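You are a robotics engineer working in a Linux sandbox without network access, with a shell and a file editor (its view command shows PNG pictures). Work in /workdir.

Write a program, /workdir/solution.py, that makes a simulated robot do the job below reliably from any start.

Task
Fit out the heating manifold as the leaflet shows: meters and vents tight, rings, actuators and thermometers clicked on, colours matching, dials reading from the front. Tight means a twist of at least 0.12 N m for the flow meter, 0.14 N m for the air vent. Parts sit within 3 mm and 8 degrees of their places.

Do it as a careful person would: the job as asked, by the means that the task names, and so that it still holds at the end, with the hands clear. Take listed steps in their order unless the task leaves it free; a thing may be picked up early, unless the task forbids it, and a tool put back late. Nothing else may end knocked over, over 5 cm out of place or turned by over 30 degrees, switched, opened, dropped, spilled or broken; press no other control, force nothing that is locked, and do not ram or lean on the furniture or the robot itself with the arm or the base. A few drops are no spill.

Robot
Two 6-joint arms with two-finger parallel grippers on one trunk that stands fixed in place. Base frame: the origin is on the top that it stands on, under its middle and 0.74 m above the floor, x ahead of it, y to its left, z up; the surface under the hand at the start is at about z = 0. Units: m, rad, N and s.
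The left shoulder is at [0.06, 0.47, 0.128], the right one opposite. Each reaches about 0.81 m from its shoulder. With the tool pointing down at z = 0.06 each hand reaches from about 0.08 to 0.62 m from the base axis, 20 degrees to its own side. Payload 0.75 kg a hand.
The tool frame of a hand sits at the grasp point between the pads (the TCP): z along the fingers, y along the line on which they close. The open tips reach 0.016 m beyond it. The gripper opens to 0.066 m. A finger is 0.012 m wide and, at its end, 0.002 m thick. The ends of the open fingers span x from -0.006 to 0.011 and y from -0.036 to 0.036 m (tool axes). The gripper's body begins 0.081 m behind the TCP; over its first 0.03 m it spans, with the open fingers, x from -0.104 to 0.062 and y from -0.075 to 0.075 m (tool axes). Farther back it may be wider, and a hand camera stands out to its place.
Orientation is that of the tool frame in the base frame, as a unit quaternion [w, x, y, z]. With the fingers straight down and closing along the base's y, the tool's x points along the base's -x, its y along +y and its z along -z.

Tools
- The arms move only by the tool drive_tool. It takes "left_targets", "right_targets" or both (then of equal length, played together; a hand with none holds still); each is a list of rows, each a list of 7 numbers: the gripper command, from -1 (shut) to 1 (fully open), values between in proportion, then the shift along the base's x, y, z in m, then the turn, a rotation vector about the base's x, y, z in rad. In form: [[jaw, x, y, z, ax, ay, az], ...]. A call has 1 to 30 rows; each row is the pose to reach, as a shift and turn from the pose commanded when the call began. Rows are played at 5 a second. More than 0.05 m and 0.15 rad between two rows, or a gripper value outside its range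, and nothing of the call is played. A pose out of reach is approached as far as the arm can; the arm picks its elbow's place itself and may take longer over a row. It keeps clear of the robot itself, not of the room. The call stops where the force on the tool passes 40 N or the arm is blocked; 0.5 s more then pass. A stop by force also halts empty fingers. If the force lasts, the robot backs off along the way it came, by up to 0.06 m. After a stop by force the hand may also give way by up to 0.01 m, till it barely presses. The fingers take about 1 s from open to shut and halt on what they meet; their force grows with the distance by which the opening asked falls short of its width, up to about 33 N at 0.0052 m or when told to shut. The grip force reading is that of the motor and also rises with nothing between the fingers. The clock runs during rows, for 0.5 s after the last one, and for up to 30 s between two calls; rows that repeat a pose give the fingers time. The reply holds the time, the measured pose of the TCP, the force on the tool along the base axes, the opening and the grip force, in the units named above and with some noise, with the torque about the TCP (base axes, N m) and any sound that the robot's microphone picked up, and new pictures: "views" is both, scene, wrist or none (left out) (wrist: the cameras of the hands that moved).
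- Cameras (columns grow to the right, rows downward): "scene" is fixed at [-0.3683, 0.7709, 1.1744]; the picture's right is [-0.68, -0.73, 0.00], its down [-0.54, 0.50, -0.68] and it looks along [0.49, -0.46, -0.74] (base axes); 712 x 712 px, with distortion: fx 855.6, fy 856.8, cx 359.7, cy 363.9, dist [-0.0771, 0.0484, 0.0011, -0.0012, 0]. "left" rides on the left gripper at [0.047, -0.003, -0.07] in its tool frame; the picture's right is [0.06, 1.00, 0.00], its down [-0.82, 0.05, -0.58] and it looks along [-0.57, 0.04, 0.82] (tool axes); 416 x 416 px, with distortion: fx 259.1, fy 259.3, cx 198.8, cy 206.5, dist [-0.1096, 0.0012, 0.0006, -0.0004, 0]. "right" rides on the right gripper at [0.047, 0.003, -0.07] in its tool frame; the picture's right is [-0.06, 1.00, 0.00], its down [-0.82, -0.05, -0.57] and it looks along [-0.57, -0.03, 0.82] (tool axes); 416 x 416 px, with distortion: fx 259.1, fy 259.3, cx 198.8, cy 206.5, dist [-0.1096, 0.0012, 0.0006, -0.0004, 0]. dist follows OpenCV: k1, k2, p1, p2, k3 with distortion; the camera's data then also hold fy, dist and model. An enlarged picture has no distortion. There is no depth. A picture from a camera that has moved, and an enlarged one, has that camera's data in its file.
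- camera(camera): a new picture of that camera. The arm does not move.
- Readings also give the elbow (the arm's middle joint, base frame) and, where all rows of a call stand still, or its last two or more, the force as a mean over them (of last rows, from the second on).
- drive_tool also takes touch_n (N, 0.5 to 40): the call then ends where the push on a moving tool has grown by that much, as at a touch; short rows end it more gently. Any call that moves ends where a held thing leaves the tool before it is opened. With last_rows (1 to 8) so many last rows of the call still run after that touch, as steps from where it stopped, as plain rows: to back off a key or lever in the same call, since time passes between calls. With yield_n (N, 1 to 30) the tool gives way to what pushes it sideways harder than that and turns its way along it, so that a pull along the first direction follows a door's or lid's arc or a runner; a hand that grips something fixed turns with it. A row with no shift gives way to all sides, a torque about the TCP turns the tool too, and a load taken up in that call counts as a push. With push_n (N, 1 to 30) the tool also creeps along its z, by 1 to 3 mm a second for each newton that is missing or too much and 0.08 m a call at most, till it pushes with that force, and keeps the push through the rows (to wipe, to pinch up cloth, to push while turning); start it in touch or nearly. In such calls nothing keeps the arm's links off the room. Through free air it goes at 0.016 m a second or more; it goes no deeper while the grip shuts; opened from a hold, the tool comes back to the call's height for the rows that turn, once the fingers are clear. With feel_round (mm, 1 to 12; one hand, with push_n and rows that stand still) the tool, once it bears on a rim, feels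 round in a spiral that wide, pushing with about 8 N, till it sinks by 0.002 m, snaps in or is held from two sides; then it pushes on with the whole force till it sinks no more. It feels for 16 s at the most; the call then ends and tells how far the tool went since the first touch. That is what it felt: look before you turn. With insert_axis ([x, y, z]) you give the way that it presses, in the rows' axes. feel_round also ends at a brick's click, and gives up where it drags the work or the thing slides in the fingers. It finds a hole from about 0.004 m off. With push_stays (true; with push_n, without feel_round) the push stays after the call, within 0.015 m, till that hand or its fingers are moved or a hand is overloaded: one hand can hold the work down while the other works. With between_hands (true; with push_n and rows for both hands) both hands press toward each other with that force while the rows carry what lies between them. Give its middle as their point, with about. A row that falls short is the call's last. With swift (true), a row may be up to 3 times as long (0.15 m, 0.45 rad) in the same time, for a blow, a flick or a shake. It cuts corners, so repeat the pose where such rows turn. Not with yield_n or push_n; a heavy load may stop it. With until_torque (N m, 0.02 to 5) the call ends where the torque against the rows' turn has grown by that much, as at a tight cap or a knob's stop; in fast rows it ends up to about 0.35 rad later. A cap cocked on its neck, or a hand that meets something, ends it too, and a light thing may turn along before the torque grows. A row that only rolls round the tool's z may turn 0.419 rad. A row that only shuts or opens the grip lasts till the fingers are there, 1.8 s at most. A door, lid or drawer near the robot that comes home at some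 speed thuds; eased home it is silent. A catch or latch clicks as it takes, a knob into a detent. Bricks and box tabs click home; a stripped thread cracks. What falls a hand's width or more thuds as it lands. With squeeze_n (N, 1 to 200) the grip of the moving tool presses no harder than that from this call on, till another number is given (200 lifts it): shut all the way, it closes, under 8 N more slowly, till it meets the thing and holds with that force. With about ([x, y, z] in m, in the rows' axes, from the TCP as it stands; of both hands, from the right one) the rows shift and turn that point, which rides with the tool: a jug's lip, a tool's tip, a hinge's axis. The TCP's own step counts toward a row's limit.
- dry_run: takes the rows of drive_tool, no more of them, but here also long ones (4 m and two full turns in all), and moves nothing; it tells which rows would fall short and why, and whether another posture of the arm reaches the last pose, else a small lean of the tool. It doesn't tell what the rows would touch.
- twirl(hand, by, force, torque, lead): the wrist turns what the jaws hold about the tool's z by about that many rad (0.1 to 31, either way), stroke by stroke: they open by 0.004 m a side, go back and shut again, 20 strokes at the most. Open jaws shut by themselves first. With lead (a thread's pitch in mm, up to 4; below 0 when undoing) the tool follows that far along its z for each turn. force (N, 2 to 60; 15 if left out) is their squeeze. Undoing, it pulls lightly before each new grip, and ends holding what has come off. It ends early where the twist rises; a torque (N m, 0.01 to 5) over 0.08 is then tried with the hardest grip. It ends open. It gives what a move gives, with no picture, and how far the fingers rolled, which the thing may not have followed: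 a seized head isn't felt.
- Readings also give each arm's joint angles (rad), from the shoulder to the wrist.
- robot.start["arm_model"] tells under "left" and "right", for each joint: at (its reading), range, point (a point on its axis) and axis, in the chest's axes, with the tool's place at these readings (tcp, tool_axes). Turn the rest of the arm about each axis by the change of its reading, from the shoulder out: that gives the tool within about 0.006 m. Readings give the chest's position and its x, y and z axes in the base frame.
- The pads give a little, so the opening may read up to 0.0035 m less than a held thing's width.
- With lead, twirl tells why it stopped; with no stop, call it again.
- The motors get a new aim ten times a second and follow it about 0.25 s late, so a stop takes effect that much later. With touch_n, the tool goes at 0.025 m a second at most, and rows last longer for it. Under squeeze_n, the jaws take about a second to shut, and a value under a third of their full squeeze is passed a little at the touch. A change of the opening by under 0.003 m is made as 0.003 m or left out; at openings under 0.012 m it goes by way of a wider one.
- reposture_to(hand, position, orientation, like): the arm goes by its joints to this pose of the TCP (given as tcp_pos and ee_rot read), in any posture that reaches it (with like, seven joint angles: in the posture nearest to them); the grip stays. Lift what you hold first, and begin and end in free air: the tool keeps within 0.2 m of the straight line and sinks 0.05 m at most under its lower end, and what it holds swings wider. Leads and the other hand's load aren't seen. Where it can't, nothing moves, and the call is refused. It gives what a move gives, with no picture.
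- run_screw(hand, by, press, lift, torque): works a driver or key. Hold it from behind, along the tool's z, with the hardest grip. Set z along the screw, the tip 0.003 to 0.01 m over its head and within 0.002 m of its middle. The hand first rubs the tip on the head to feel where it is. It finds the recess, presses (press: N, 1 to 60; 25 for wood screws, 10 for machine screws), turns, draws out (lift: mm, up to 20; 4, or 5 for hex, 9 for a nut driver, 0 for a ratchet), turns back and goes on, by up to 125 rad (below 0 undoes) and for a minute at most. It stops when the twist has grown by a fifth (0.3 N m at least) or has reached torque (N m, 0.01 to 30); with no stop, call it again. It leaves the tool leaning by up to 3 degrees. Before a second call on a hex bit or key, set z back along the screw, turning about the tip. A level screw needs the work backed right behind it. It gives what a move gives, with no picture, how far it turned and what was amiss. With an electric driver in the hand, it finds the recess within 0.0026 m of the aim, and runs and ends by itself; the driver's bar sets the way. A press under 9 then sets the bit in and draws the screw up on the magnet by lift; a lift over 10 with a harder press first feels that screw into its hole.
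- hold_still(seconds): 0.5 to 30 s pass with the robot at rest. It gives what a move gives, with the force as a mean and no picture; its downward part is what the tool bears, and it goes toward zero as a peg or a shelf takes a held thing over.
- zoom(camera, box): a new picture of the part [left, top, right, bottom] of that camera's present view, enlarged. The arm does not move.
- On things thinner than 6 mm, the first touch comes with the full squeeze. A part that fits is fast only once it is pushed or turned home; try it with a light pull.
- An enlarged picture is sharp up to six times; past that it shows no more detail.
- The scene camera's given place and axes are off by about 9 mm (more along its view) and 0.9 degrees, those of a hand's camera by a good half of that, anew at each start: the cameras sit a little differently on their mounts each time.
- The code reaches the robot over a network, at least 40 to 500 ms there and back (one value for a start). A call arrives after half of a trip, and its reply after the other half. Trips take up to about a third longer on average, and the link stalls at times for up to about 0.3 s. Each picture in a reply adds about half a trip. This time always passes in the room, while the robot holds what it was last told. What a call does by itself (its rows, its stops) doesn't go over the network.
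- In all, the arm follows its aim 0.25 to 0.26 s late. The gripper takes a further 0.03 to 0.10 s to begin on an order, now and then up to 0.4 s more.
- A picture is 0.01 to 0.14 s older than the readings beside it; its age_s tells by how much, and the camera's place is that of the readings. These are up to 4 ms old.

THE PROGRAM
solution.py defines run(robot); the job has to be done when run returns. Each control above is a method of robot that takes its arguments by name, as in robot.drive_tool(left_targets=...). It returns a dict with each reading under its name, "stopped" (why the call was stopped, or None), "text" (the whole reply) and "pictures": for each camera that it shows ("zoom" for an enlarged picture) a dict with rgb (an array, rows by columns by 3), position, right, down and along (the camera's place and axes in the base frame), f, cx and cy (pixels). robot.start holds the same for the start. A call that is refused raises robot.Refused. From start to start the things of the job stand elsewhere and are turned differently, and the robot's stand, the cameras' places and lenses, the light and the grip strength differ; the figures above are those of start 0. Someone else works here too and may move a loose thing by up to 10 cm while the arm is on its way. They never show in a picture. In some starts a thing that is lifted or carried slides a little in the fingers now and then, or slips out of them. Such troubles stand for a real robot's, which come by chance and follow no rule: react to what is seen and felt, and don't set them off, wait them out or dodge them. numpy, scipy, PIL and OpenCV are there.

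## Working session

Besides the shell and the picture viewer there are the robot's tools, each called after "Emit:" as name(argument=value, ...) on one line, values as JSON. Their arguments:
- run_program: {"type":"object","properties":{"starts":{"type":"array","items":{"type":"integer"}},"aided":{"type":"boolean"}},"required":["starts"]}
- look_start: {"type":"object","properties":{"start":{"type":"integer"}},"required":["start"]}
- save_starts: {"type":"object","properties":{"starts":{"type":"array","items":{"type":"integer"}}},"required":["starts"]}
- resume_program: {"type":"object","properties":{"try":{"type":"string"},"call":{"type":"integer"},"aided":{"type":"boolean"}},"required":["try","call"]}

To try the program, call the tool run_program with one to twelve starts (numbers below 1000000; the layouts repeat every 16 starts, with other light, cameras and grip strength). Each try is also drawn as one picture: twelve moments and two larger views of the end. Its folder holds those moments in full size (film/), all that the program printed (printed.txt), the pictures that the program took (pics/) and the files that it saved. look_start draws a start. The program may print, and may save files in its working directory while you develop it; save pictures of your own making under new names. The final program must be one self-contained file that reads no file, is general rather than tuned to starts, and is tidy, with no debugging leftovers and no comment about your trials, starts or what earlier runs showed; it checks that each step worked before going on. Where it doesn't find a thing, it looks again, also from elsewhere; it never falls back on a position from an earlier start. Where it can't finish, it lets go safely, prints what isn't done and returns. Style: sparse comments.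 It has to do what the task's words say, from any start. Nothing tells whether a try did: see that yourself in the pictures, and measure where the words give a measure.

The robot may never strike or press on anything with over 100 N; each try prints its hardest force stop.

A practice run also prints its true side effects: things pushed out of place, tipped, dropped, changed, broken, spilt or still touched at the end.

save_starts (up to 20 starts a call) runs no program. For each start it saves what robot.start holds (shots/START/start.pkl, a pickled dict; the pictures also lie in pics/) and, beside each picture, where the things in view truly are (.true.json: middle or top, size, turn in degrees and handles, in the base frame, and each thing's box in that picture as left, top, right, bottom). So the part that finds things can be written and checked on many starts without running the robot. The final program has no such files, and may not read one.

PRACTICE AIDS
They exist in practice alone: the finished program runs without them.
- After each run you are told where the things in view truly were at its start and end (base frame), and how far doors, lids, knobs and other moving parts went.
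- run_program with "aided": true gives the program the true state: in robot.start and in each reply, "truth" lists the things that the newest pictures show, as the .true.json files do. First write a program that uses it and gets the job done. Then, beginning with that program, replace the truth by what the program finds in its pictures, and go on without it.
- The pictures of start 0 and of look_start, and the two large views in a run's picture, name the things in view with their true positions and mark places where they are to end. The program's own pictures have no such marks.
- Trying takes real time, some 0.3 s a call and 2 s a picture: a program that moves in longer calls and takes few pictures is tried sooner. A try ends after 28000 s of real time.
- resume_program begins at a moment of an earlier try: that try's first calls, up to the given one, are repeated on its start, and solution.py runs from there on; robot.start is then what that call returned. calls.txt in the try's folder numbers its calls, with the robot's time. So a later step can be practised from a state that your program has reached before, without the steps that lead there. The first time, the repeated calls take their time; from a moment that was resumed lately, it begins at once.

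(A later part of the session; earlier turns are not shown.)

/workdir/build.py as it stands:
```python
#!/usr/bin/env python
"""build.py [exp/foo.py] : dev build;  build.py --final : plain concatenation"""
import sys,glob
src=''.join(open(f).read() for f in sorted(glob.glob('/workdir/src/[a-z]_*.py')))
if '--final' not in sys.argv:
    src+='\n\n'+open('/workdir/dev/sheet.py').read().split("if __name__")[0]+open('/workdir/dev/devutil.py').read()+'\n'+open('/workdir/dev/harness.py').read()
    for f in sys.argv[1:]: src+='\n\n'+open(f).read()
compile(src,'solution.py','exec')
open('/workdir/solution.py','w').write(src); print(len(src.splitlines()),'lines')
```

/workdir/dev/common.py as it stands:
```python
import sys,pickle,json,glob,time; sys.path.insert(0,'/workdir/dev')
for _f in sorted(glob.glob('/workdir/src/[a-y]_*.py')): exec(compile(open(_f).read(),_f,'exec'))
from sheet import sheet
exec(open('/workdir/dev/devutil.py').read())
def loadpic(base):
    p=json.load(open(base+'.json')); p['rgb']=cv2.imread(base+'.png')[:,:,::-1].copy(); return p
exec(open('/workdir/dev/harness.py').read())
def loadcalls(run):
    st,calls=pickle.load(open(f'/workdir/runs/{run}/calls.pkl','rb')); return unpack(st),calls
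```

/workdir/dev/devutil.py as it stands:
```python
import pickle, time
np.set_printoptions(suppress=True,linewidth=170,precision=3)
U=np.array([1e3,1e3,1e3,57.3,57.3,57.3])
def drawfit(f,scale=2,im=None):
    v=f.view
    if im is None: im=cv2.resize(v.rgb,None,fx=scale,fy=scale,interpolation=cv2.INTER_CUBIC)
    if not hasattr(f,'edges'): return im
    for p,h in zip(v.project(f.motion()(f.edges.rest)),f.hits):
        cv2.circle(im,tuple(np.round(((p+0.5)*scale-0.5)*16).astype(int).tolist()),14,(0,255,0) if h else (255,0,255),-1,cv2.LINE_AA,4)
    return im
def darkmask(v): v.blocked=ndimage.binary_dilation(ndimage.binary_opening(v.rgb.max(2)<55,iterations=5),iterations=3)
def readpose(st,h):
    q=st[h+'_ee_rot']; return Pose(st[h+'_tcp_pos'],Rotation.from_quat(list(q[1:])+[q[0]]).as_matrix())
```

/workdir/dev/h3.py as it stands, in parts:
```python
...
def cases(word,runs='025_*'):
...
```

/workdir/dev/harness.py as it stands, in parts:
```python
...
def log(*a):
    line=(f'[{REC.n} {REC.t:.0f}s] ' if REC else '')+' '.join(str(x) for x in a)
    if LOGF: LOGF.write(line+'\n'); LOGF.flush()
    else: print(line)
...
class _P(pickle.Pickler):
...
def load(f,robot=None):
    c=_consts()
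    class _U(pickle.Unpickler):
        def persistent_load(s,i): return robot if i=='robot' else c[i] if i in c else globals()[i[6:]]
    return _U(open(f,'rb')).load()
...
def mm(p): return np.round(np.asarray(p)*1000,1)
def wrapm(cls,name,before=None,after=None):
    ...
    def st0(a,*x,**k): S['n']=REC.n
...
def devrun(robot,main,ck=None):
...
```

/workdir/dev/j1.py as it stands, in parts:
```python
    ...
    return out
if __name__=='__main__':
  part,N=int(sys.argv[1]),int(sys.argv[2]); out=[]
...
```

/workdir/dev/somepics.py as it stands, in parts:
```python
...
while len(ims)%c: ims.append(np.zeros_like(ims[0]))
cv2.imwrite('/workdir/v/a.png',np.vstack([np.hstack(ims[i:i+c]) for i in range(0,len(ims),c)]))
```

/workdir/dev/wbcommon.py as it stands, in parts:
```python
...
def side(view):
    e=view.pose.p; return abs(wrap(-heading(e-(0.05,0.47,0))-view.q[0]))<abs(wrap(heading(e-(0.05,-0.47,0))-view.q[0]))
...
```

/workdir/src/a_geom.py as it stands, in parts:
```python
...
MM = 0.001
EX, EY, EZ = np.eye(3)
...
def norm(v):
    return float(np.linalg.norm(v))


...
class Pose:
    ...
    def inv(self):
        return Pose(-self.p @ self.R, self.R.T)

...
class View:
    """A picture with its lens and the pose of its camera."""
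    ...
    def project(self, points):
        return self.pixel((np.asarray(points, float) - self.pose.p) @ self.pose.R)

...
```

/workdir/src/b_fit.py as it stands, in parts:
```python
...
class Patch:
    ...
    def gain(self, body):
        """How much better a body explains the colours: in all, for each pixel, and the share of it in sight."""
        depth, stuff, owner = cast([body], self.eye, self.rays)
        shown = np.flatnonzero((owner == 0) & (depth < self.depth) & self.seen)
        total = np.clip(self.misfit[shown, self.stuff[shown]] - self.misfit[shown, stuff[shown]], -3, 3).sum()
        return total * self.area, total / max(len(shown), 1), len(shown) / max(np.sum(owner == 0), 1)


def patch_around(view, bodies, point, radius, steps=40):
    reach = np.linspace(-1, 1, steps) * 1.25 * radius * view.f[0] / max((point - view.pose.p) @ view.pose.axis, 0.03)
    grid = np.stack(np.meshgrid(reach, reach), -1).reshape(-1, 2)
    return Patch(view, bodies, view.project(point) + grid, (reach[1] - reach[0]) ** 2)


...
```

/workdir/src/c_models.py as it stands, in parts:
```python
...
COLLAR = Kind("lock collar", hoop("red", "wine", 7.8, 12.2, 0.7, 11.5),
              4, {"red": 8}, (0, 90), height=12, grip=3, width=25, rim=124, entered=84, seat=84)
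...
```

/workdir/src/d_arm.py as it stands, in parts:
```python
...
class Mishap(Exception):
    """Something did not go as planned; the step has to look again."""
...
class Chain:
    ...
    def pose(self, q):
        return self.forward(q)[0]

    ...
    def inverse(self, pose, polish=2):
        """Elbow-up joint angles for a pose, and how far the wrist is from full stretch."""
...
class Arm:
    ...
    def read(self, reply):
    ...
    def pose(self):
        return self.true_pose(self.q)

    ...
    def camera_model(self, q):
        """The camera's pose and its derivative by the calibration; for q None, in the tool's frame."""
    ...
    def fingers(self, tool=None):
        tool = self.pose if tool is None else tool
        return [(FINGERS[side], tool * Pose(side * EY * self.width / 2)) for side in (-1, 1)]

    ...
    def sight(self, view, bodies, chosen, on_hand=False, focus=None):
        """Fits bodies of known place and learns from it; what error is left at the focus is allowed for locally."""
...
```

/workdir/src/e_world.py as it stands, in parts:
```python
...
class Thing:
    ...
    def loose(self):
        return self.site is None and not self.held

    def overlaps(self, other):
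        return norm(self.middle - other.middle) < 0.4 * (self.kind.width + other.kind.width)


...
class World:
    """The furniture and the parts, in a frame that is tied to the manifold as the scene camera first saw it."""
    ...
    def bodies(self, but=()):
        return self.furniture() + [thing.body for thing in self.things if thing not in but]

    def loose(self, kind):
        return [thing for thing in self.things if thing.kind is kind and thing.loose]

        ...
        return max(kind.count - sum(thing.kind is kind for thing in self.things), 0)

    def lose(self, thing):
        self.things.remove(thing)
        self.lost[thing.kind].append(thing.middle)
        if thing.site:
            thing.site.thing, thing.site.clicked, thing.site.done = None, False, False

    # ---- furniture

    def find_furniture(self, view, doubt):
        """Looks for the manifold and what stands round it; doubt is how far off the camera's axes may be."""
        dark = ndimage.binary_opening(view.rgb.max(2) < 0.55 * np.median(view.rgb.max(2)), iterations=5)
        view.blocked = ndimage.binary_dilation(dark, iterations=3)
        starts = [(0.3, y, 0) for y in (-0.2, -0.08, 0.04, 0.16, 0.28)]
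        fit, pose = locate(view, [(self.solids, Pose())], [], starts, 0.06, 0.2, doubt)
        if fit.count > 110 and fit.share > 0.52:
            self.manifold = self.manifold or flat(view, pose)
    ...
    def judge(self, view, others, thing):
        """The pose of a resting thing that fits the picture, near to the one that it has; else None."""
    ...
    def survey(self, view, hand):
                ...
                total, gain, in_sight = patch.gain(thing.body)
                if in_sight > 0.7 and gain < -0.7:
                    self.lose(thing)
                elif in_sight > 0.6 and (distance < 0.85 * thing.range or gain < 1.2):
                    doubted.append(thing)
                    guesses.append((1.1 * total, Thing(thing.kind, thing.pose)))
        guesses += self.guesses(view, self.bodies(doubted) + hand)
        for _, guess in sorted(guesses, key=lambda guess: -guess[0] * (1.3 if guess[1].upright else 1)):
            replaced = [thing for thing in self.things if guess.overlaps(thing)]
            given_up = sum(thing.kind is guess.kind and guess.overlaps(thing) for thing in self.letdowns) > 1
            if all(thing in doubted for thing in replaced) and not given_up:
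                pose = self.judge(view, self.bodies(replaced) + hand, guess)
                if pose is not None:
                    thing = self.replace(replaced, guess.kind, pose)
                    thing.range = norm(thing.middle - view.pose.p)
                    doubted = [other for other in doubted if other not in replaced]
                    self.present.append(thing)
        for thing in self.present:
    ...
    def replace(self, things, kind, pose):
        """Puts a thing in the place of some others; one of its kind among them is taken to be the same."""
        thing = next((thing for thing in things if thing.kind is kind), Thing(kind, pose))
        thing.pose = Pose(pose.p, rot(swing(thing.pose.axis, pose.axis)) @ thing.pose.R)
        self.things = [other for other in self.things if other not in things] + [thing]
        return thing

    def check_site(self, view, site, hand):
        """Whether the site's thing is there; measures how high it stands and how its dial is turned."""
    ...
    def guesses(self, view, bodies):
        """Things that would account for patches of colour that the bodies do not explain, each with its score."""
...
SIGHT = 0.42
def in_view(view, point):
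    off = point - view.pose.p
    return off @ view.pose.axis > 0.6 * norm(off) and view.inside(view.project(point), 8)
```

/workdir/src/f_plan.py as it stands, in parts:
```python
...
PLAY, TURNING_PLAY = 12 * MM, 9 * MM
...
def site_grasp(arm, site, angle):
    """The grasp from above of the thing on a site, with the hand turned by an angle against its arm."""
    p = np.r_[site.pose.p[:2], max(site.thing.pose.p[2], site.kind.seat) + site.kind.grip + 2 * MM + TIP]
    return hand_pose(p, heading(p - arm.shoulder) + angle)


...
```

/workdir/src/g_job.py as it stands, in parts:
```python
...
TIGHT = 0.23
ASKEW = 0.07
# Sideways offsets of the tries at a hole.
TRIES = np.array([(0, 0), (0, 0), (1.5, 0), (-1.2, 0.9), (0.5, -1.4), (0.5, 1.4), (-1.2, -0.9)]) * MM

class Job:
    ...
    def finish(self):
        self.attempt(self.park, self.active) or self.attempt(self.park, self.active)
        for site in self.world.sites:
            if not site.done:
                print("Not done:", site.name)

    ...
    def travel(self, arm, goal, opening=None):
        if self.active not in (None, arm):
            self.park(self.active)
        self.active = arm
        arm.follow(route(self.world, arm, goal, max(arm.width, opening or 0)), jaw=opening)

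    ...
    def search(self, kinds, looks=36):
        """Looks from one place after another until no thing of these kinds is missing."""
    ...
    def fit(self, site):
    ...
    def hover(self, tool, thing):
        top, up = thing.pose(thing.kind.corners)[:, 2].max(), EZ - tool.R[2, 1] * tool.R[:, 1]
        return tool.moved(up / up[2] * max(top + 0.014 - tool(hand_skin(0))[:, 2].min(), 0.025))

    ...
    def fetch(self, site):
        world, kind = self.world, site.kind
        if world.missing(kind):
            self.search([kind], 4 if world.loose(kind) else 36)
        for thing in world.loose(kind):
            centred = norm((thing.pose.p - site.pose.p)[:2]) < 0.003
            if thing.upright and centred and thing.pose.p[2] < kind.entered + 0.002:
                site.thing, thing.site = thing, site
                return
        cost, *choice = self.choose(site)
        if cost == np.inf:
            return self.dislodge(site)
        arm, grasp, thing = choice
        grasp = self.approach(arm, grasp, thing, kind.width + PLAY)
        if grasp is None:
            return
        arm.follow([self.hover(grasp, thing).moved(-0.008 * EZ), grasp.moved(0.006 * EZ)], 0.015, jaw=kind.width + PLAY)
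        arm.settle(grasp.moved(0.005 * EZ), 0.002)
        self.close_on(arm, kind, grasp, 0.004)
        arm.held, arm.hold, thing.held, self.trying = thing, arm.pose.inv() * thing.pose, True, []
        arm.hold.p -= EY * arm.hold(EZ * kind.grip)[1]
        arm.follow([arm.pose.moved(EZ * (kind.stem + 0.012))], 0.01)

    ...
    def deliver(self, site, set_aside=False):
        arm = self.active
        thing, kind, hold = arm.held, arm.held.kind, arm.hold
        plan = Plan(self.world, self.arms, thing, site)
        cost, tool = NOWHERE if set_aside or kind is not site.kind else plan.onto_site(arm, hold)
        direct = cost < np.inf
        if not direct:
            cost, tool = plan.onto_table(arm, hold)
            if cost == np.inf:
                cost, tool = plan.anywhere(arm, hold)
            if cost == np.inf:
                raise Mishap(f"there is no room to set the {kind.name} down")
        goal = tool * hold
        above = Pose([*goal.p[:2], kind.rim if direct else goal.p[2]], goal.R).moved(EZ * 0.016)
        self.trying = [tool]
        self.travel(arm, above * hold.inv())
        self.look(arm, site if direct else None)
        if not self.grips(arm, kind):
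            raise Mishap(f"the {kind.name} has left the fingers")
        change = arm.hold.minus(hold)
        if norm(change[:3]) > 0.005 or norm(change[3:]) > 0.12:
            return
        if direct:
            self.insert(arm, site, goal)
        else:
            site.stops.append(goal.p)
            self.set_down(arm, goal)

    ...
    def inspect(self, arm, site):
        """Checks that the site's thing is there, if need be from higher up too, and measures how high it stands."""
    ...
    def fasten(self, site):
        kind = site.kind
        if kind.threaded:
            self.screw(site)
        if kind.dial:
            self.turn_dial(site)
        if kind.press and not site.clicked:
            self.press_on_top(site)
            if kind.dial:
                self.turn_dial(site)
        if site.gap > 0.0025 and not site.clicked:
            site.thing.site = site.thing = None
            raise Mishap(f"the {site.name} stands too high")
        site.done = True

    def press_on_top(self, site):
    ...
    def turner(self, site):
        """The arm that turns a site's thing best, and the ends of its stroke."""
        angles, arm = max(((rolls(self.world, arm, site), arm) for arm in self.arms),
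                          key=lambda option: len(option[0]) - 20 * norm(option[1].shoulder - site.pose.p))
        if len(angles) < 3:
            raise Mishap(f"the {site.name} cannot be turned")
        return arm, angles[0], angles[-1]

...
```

```bash
cd /workdir; tail -32 runs/056_start6000/log.txt | cut -c1-170; python - <<'E'
import glob,re,numpy as np,collections
D=collections.defaultdict(list)
for f in glob.glob('/workdir/runs/04[0-8]_*/log.txt'):
    site=None; last=None
    for l in open(f):
        m=re.search(r'===== (.*?) (for|on)',l)
        if m: site=m[1].split()[-1]
        m=re.search(r'site (True|False) ([\d.]+) (\d+)/([\d.]+)',l)
        if m: last=(float(m[2]),int(m[3]),float(m[4]),f)
        if re.search(r'\] done ',l) and last: D[site].append(last); last=None
for k,v in D.items():
    z=np.array([x[0] for x in v]); c=np.array([x[1] for x in v]); s=np.array([x[2] for x in v])
    print(k,len(z),'z',np.percentile(z,[0,1,10,50,90,99,100]),'count',np.percentile(c,[0,10,50]),'share',np.percentile(s,[0,10,50]))
E
grep -l "too high" runs/*/log.txt runs/*/printed.txt
```

```text
[723 1002s]    shut 26.7
[724 1003s]    bear 3 miss [-0.  -0.1  0.9] F [2.3 2.6 8. ] 
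[739 1018s]    bear 0 miss [ 0.  -0.   0.1] F [ 0.4  0.1 -0.4] 
[740 1019s]    twists 8 13 12 9 12 9 9 12 10 10 12 10 (6) (12) z 110.3
[743 1022s]    site True 61.3 145/0.72 
[744 1024s]    settle 0.6 of 1.1 in 0
[745 1026s]    shut 26.7
[746 1027s]    bear 3 miss [ 0.1 -0.1  1. ] F [-0.8 -0.2  7.3] 
[760 1041s]    bear 0 miss [ 0.  -0.   0.1] F [-0.9 -1.9 -0.3] 
[761 1042s]    twists 13 11 11 12 (15) (12) (11) (12) (5) (20) (24) (30) (38) z 109.1
[764 1044s]    site True 59.0 139/0.84 
[764 1044s] done air vent on the return bar
[764 1044s] ===== lock collar for purple real 873
[764 1044s] -- fetch
[765 1044s]    permits True cramp -106.4 L [ 73.7 174.8  20.2] yaw 315 tilt 11 q [ 1.66 -0.04  2.4  -0.26  0.62  1.05] every row is in reach
[766 1044s]    permits True cramp -138.0 L [ 75.8 171.   18.8] yaw 300 tilt 11 q [1.49 0.15 2.16 0.09 0.98 0.36] every row is in reach
[766 1044s] choose lock collar@[ 73.5 175.   -0.7] tilt 0 L [ 75.8 171.   18.8] yaw 300 tilt 11 q [1.49 0.15 2.16 0.09 0.98 0.36] cost 1.7
[770 1056s]    permits True cramp -137.6 L [ 76.9 171.5  18.8] yaw 300 tilt 11 q [1.49 0.14 2.16 0.09 0.98 0.35] every row is in reach
[771 1059s]    settle 0.7 of 2.0 in 0
[772 1060s]    settle 0.6 of 1.1 in 0
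[773 1061s]    shut 23.4
[774 1063s] -- deliver
[777 1069s]    hold ['185/0.76', '167/0.74'] change [0.4 0.3 0.1 0.  0.  0. ] slant 11.7 w 23.4 
[777 1069s]    insert [354.3 -32.1  84. ] L [355.8 -27.9 103.7] yaw 75 tilt 12 q [0.98 0.69 0.95 0.15 1.32 2.25]
[780 1074s]    settle 0.6 of 0.9 in 2
[782 1077s]    bear 3 miss [-0.9  1.4 -4.4] F [-2.6  1.7  0.9] origin z 110.5
[784 1080s]    bear 4 miss [ 0.2  0.4 -0.6] F [ 4.8 -7.4 10.9] origin z 83.4
[785 1082s]    bear 0 miss [-0.1  0.   0.1] F [ 4.5 -4.8  2.4] origin z 83.5
[789 1085s]    site True 83.8 61/0.90 
[789 1085s] -- fasten
[789 1085s] done lock collar for purple
[789 1085s] cpu {'way': 6, 'refine': 8, 'find_furniture': 8, 'route': 5, 'attempt': 46, 'sight': 5, 'guesses': 28, 'survey': 36, 'lookout': 2, 'read_dial': 0, 'search': 8
meter 96 z [59.4   59.495 59.9   60.3   60.7   60.9   60.9  ] count [ 96.  108.5 141. ] share [0.86 0.92 0.97]
vent 48 z [58.2  58.2  58.87 59.9  60.9  61.5  61.5 ] count [ 94.  107.4 130. ] share [0.63 0.73 0.78]
collar 96 z [81.7   81.795 82.85  83.75  84.6   84.92  85.3  ] count [43.  56.5 80. ] share [0.74 0.8  0.88]
ring 96 z [62.  62.  62.3 62.6 62.9 63.1 63.1] count [ 50. 100. 126.] share [0.47  0.79  0.895]
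actuator 96 z [65.8   65.8   66.    66.2   66.4   66.605 66.7  ] count [178.  198.5 227. ] share [0.83  0.905 0.98 ]
thermometer 48 z [60.5   60.547 60.8   61.1   61.43  61.759 61.9  ] count [301.  313.7 327. ] share [0.89 0.94 0.97]
runs/050_start4031/printed.txt
runs/055_start6000/printed.txt
```

```bash
cd /workdir; export OMP_NUM_THREADS=1 OPENBLAS_NUM_THREADS=1; sed -n 1,12p dev/t_mount.py; cat runs/055_start6000/pics/836_left.json; ls runs/056_start6000/ck_7*; grep -n "^def " dev/devutil.py
```

```text
exec(open('/workdir/dev/cases.py').read())
import copy
np.set_printoptions(precision=1,suppress=True,linewidth=200)
def with_rgb(v,rgb):
    c=copy.copy(v); c.rgb=np.clip(rgb,0,255).astype(np.uint8); c.image=rgb.astype(np.float32); c.smooth=cv2.GaussianBlur(c.image,(0,0),.7); return c
LAST=[]
wrapm(Fit,'refine',None,lambda r,f,*a,**k: LAST.append(f'{f.count}/{f.share:.2f}'))
def tip(a): return a.true_mount.inv()(EZ*TIP)*1000
def calib(a,width,vs):
    a.forget(); a.width=width
    ok=[a.sight(v,a.fingers(Pose()),[0,1],on_hand=True) for v in vs]
    return tip(a),LAST[-1]+('' if all(ok) else '!')
{"position": [0.3449, -0.0497, 0.2087], "right": [-0.9767, 0.2132, -0.025], "down": [0.1883, 0.9067, 0.3775], "along": [0.103, 0.364, -0.9257], "f": 259.1, "cx": 198.8, "cy": 206.5, "fy": 259.3, "dist": [-0.1096, 0.0012, 0.0006, -0.0004, 0], "model": "radial", "age_s": 0.015}runs/056_start6000/ck_76.pkl
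runs/056_start6000/ck_764.pkl
runs/056_start6000/ck_774.pkl
runs/056_start6000/ck_789.pkl
4:def drawfit(f,scale=2,im=None):
11:def darkmask(v): v.blocked=ndimage.binary_dilation(ndimage.binary_opening(v.rgb.max(2)<55,iterations=5),iterations=3)
12:def readpose(st,h):
```

```bash
cd /workdir; export OMP_NUM_THREADS=1 OPENBLAS_NUM_THREADS=1; sed -n 1,14p dev/cases.py | cut -c1-200; sed -n 1,10p dev/devutil.py; cat > dev/t_col.py <<'E'
exec(open('/workdir/dev/cases.py').read())
import json
np.set_printoptions(precision=1,suppress=True,linewidth=200)
LAST=[]
wrapm(Fit,'refine',None,lambda r,f,*a,**k: LAST.append(f))
def pic(job,n):
    f=glob.glob(f'/workdir/runs/055_start6000/pics/{n:03d}_*.png')[0]
    p=json.load(open(f[:-4]+'.json')); p['rgb']=cv2.imread(f)[...,::-1].copy(); v=View(p)
    a=job.arms[f.endswith('right.png')]
    a.reading=v.given*a.mount.inv(); v.q=a.q=a.chain.inverse(a.reading)[0]; v.pose=a.camera_model(v.q)[0]; v.casts=a.casts
    return a,v
if __name__=='__main__' and len(sys.argv)==1:
    ims=[]
    for n,wd in ((836,37),(843,49),(850,66),(871,23.4),(887,23.4),(907,23.4)):
        job=load('/workdir/runs/056_start6000/ck_789.pkl'); w=job.world; site=w.sites[6]
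        a,v=pic(job,n); a.width=wd*MM
        ok=a.sight(v,w.bodies()+a.fingers(),[0],focus=site.pose.p+EZ*0.015); print(n,'sight',ok,LAST[-1].count,mm(a.local))
        th=site.thing; hand=a.fingers()
        if wd<30: hand+=[(COLLAR.solids,a.pose*load('/workdir/runs/056_start6000/ck_774.pkl').arms[0].hold)]
        for z in (83.5,85,87):
            th.pose=Pose([*site.pose.p[:2],z*MM]); r=w.check_site(v,site,hand); f=LAST[-1]
            print('  from',z,r,mm(th.pose.p[2]),f.count,round(f.share,2),'sigma z',mm(np.sqrt(f.covariance[2,2])*0.003))
            if z==83.5: im=drawfit(f,3); c=(v.project(th.middle)*3).astype(int); ims.append(np.pad(im,((200,200),(200,200),(0,0)))[c[1]:c[1]+400,c[0]:c[0]+400])
        th.pose=Pose([*site.pose.p[:2],0.084]); others=w.bodies([th])+hand
        print('  gain',np.round(patch_around(v,others,th.middle,COLLAR.radius+.004).gain(th.body),2),'judge',w.judge(v,others,th) is not None,[(f.count,round(f.share,2)) for f in LAST[-2:]])
    cv2.imwrite('/workdir/v/a.png',np.vstack([np.hstack(ims[:3]),np.hstack(ims[3:])])[...,::-1])
E
timeout 300 python dev/t_col.py
```

```text
exec(open('/workdir/dev/common.py').read())
import os,re
Arm.permits=lambda a,tool,op: a.cramp(tool)<0.0
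def fixw(w):
    for s in w.sites: s.__dict__.setdefault("stops",[])
    w.__dict__.setdefault('shunned',[]); w.shunned=[]; w.letdowns=[]; w.__dict__.setdefault('lost',{k:([w.last_seen[k]] if k in w.__dict__.get('last_seen',{}) else []) for k in KINDS}); return w
def cks(r): return sorted(int(f.split('_')[-1][:-4]) for f in glob.glob(f'/workdir/runs/{r}/ck_*.pkl'))
def stuck(pat):
    """(run, call, job, site, thing) for each first 'cannot be taken' of a thing that had been found"""
    for f in sorted(glob.glob(f'/workdir/runs/{pat}*/log.txt')):
        r=f.split('/')[-2]; L=open(f).read().split('\n'); seen=[]
        for i,l in enumerate(L):
            if 'can be taken' not in l or ' lose ' not in L[i-1]: continue
            m=re.search(r'\[(\d+) .*lose (.*?)@\[(.*?)\] tilt (\d+)',L[i-1]); p=np.array(m[3].split(),float)/1000
import pickle, time
np.set_printoptions(suppress=True,linewidth=170,precision=3)
U=np.array([1e3,1e3,1e3,57.3,57.3,57.3])
def drawfit(f,scale=2,im=None):
    v=f.view
    if im is None: im=cv2.resize(v.rgb,None,fx=scale,fy=scale,interpolation=cv2.INTER_CUBIC)
    if not hasattr(f,'edges'): return im
    for p,h in zip(v.project(f.motion()(f.edges.rest)),f.hits):
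        cv2.circle(im,tuple(np.round(((p+0.5)*scale-0.5)*16).astype(int).tolist()),14,(0,255,0) if h else (255,0,255),-1,cv2.LINE_AA,4)
    return im
836 sight True 358 [ 0.  -0.1  0. ]
  from 83.5 True 86.6 55 0.89 sigma z 1.0
  from 85 True 86.5 67 0.93 sigma z 1.0
  from 87 True 87.5 63 0.88 sigma z 1.0
  gain [2755.9    2.6    0.6] judge True [(28, 0.88), (24, 0.89)]
843 sight True 317 [ 0.  -0.1  0.3]
  from 83.5 True 84.8 88 0.84 sigma z 0.5
  from 85 True 84.9 87 0.84 sigma z 0.5
  from 87 True 85.0 87 0.83 sigma z 0.5
  gain [3744.6    2.7    0.7] judge True [(48, 0.79), (49, 0.82)]
850 sight True 698 [0.  0.1 0.2]
  from 83.5 True 84.8 67 0.99 sigma z 0.8
  from 85 True 85.0 65 1.0 sigma z 0.8
  from 87 True 85.2 51 1.0 sigma z 0.8
  gain [1905.2    2.9    0.7] judge True [(49, 1.0), (55, 1.0)]
871 sight True 316 [-0.1  0.1  0.1]
  from 83.5 True 84.7 38 0.79 sigma z 1.6
  from 85 True 85.2 37 0.79 sigma z 1.6
  from 87 True 86.7 44 0.83 sigma z 1.6
  gain [1485.6    2.8    0.5] judge False [(37, 0.76), (47, 0.73)]
887 sight True 365 [-0.  0. -0.]
  from 83.5 True 85.1 51 0.94 sigma z 1.5
  from 85 True 86.0 32 0.86 sigma z 1.6
  from 87 True 86.4 51 0.94 sigma z 1.6
  gain [1740.7    2.8    0.6] judge True [(44, 0.92), (37, 0.9)]
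907 sight True 250 [-0.1  0.  -0.1]
  from 83.5 True 85.4 48 0.87 sigma z 1.5
  from 85 True 85.7 49 0.88 sigma z 1.5
  from 87 True 86.5 47 0.87 sigma z 1.5
  gain [1765.7    2.8    0.6] judge False [(46, 0.87), (49, 0.79)]
```

View /workdir/v/a.png

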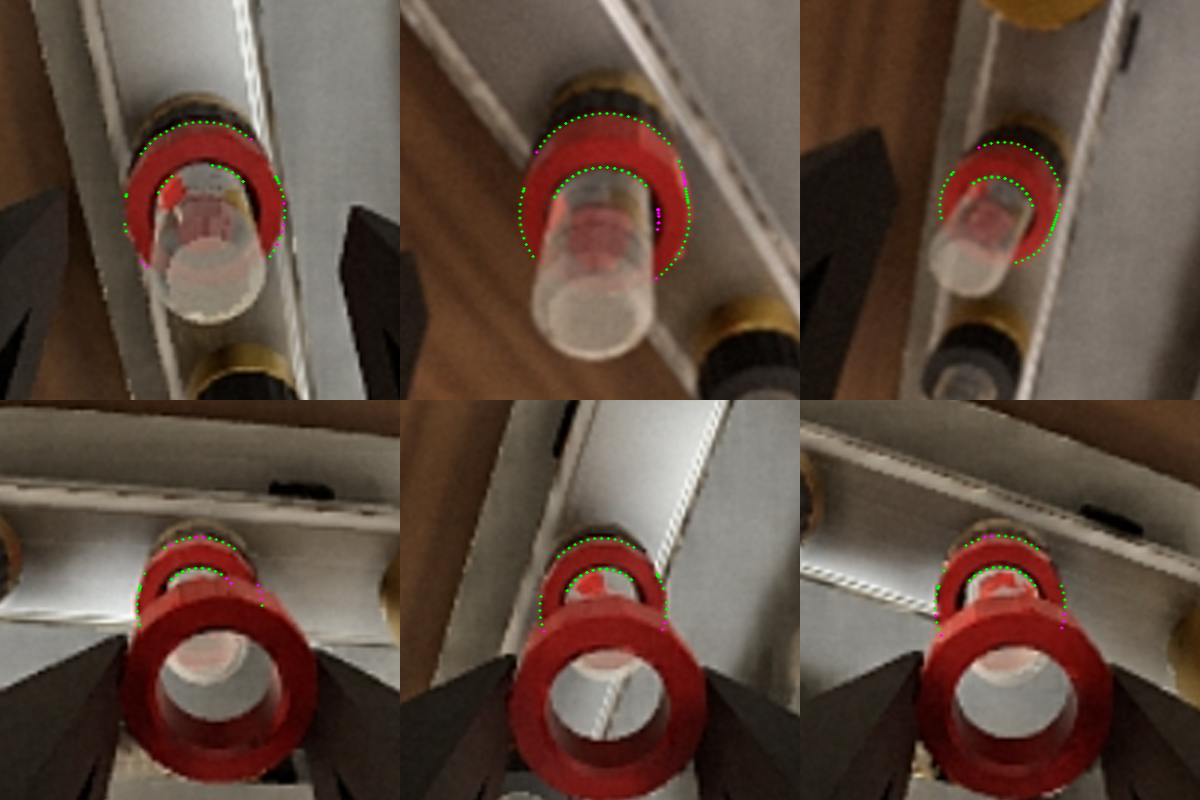

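```bash
cd /workdir; export OMP_NUM_THREADS=1 OPENBLAS_NUM_THREADS=1; ls -d runs/048_* | wc -l; ls runs/048_*/v/*[0-9].pkl | wc -l; cat > dev/t_stand.py <<'E'
exec(open('/workdir/dev/cases.py').read())
part=int(sys.argv[1]); rng=np.random.default_rng(part)
F=sorted(glob.glob('/workdir/runs/04[78]_*/v/*[0-9].pkl'))[part::2]; rng.shuffle(F); t0=time.time()
for f in F:
    if time.time()-t0>480: break
    w,v,hand=load(f)
    for s in w.sites:
        if s.under is None or not s.under.done: continue
        th=Thing(s.kind,Pose([*s.pose.p[:2],s.kind.entered]))
        if not(in_view(v,th.middle) and norm(th.middle-v.pose.p)<SIGHT): continue
        others=w.bodies([s.thing])+hand
        tot,g,ins=patch_around(v,others,th.middle,s.kind.radius+.004).gain(th.body)
        p=w.judge(v,others,th) if g>0 else None
        print(s.kind.name.split()[-1],int(s.thing is not None),round(g,2),round(ins,2),round(norm(th.middle-v.pose.p),2),int(p is not None),*(mm(p.p-th.pose.p) if p else (0,0,0)),f[14:],flush=True)
E
(timeout 560 python dev/t_stand.py 0 > v/st0.txt 2>&1 &  timeout 560 python dev/t_stand.py 1 > v/st1.txt 2>&1; wait); tail -2 v/st0.txt; cat > dev/t_stand_sum.py <<'E'
import numpy as np
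R=[l.split() for f in ('v/st0.txt','v/st1.txt') for l in open(f)]
for k in ('collar','actuator'):
  for there in '01':
    r=[x for x in R if x[0]==k and x[1]==there]; a=np.array([x[2:9] for x in r],float)
    ok=a[:,3]>0; vis=a[:,1]>0.6
    print(k,there,len(a),'visible',vis.sum(),'gain pct',np.percentile(a[vis,0],[0,1,50,99,100]),'found',ok.sum())
    if there=='0':
        for x in r:
            if x[5]=='1': print('   ',*x)
    else: print('   off xy',np.percentile(np.hypot(a[ok,4],a[ok,5]),[50,90,99,100]).round(1),'z',np.percentile(a[ok,6],[0,1,50,99,100]).round(1))
E
python dev/t_stand_sum.py
```

```text
12
1513
collar 0 -2.99 0.67 0.17 0 0 0 0 048_start1326/v/948.pkl
collar 0 -2.97 0.15 0.13 0 0 0 0 048_start1314/v/195.pkl
collar 0 1680 visible 670 gain pct [-3.     -3.     -2.95   -2.4752 -1.53  ] found 0
collar 1 2125 visible 1058 gain pct [1.93   2.3971 2.88   2.98   3.    ] found 1022
   off xy [0.8 1.5 2.9 4.2] z [-0.4 -0.2  0.1  0.4  2.1]
actuator 0 632 visible 310 gain pct [-2.93   -2.8791 -2.16    1.6819  1.8   ] found 0
actuator 1 695 visible 225 gain pct [1.13   1.4896 2.15   2.5776 2.67  ] found 221
   off xy [0.3 0.6 1.9 5. ] z [-2.1 -1.6 -1.  -0.2  2.5]
```

```bash
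cd /workdir; python - <<'E'
def sub(f,a,b):
    s=open(f).read(); assert s.count(a)==1,(f,a); open(f,'w').write(s.replace(a,b))
sub('src/e_world.py','''            replaced = [thing for thing in self.things if guess.overlaps(thing)]
''','''            carriers = [site.under.thing for site in self.sites if site.under and site.kind is guess.kind]
            replaced = [thing for thing in self.things if guess.overlaps(thing) and thing not in carriers]
''')
sub('src/e_world.py','''    # ---- furniture
''','''    def adopt(self, site):
        """Whether a loose thing already stands on the site; it then counts as put there."""
        for thing in self.loose(site.kind):
            centred = norm((thing.pose.p - site.pose.p)[:2]) < 0.003
            if thing.upright and centred and thing.pose.p[2] < site.kind.entered + 0.002:
                site.thing, thing.site = thing, site
                return True
        return False

    # ---- furniture
''')
sub('src/g_job.py','''        for thing in world.loose(kind):
            centred = norm((thing.pose.p - site.pose.p)[:2]) < 0.003
            if thing.upright and centred and thing.pose.p[2] < kind.entered + 0.002:
                site.thing, thing.site = thing, site
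                return
''','''        if world.adopt(site):
            return
''')
sub('src/g_job.py','''        if grasp is None:
            return
''','''        if grasp is None or world.adopt(site):
            return
''')
sub('src/g_job.py','NOWHERE if set_aside or kind is not site.kind else','NOWHERE if set_aside or site.thing or kind is not site.kind else')
sub('src/g_job.py','''        if norm(change[:3]) > 0.005 or norm(change[3:]) > 0.12:
''','''        if norm(change[:3]) > 0.005 or norm(change[3:]) > 0.12 or direct and self.world.adopt(site):
''')
sub('src/g_job.py','''        if site.gap > 0.0025 and not site.clicked:
            site.thing.site = site.thing = None
            raise Mishap(f"the {site.name} stands too high")
        site.done = True
''','''        if site.gap > PROUD and not site.clicked:
            self.check_height(site)
        site.done = True

    def check_height(self, site):
        """Measures again with the hand upright, whose camera then sees the thing from the side."""
        arm, first, last = self.turner(site)
        above = self.hover(site_grasp(arm, site, (first + last) / 2), site.thing)
        self.travel(arm, above, site.kind.width + TURNING_PLAY)
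        self.inspect(arm, site)
        if site.gap > PROUD:
            site.thing.site = site.thing = None
            raise Mishap(f"the {site.name} stands too high")
''')
sub('src/g_job.py','ASKEW = 0.07\n','ASKEW = 0.07\nPROUD = 2.5 * MM\n')
E
grep -l "ck_" exp/*.py | head -3; cat $(grep -l "ck_" exp/*.py | head -1) | tail -5
cat > exp/collar2.py <<'E'
def main(job):
    w=job.world; S=w.sites
    def too_high(s): s.thing.pose.p[2]=0.0868
    log('A: reads too high once'); too_high(S[6]); job.fit(S[6])
    log('B: lost on its site'); w.lose(S[6].thing); job.fit(S[6])
    log('C: lost, and not found by the search'); w.lose(S[6].thing)
    search=Job.search; Job.search=lambda *a: None; guesses=World.guesses
    World.guesses=lambda self,*a: guesses(self,*a) if job.active.held else []
    job.fit(S[6]); Job.search=search; World.guesses=guesses
    job.fit(S[7])
    log('D: reads too high twice'); inspect=Job.inspect; N=[0]
    def insp(self,arm,site):
        inspect(self,arm,site); N[0]+=1
        if N[0]<3: too_high(site)
    Job.inspect=insp; job.fit(S[8]); Job.inspect=inspect
    job.fit(S[9])
    for s in S[10:15]: job.fit(s)
    log('E: actuator lost on its site'); w.lose(S[14].thing); job.fit(S[14])
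    job.finish()
def run(robot): devrun(robot,main,'/workdir/runs/056_start6000/ck_789.pkl')
E
python build.py exp/collar2.py;  awk 'length>120{print FILENAME": "FNR}' src/*
```

```text
exp/e10.py
exp/e11.py
exp/e12.py
        profile2(a,t,site,.002,30,34); OV.append(a.look().rgb);  a.send([np.zeros(6)]*6,push_n=1); rel('unloaded')
        a.grip(0.05); rel('open'); a.follow([a.pose.moved(EZ*.02)]); a.rest(); t.pose=Pose(site); refit(job,a,t,[.001,.001,.004],search=True); print(mm(t.pose.p-site))
        a.follow([a.pose.moved(EZ*.05)]); checkpoint(job,'ring done')
    finally: saveov()
def run(robot): devrun(robot,main,'/workdir/runs/013_start0/ck_231.pkl')
2407 lines
```

Emit:
resume_program(try="056_start6000", call=789)

```text
start 6000: the program ran to its end; ended at 2109 s after 633 calls; force stops 8, the hardest at 44 N; side effects: none; picture: runs/057_start6000/film.png
truly, at the start (base frame, m): lock collar middle [0.21, 0.491, 0.006], turned 7.0 degrees; lock collar middle [0.506, 0.5, 0.006], turned 38.0 degrees; lock collar middle [0.073, 0.188, 0.006], turned 140.0 degrees; lock collar middle [0.163, 0.338, 0.006], turned -123.0 degrees; flow meter middle [0.337, 0.561, 0.05], turned -77.0 degrees; valve adapter ring middle [0.129, -0.108, 0.006], turned -89.0 degrees; yellow actuator middle [0.168, -0.322, 0.021], turned -29.0 degrees; flow meter middle [0.349, 0.509, 0.05], turned -77.0 degrees; valve adapter ring middle [0.177, -0.246, 0.006], turned -111.0 degrees; green actuator middle [0.405, -0.174, 0.026], turned -85.0 degrees; flow meter middle [0.36, 0.457, 0.05], turned -77.0 degrees; valve adapter ring middle [0.328, -0.179, 0.006], turned -124.0 degrees; orange actuator middle [0.446, -0.318, 0.026], turned -118.0 degrees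; flow meter middle [0.372, 0.406, 0.05], turned -77.0 degrees; valve adapter ring middle [0.25, -0.255, 0.006], turned -63.0 degrees; purple actuator middle [0.47, -0.181, 0.026], turned -75.0 degrees
truly, at the end (base frame, m): lock collar middle [0.354, 0.148, 0.09], turned -101.0 degrees; lock collar middle [0.506, 0.5, 0.006], turned 38.0 degrees; lock collar middle [0.354, 0.037, 0.09], turned -53.0 degrees; lock collar middle [0.355, 0.092, 0.09], turned 166.0 degrees; flow meter middle [0.355, 0.148, 0.092], turned 174.0 degrees; valve adapter ring middle [0.27, 0.093, 0.068], turned 167.0 degrees; yellow actuator middle [0.27, 0.148, 0.092], turned -29.0 degrees; flow meter middle [0.355, 0.092, 0.092], turned 103.0 degrees; valve adapter ring middle [0.27, -0.018, 0.068], turned -96.0 degrees; green actuator middle [0.405, -0.174, 0.026], turned -85.0 degrees; flow meter middle [0.355, 0.037, 0.092], turned -152.0 degrees; orange actuator middle [0.446, -0.318, 0.026], turned -118.0 degrees; flow meter middle [0.355, -0.018, 0.092], turned 43.0 degrees; valve adapter ring middle [0.27, 0.038, 0.068], turned -63.0 degrees; purple actuator middle [0.47, -0.181, 0.026], turned -75.0 degrees; air vent middle [0.27, -0.073, 0.089], turned -45.0 degrees
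calls 1422 pics 129 sim 2109s real 1785s cpu 62s mishaps 16 NOT DONE lock collar for purple
```

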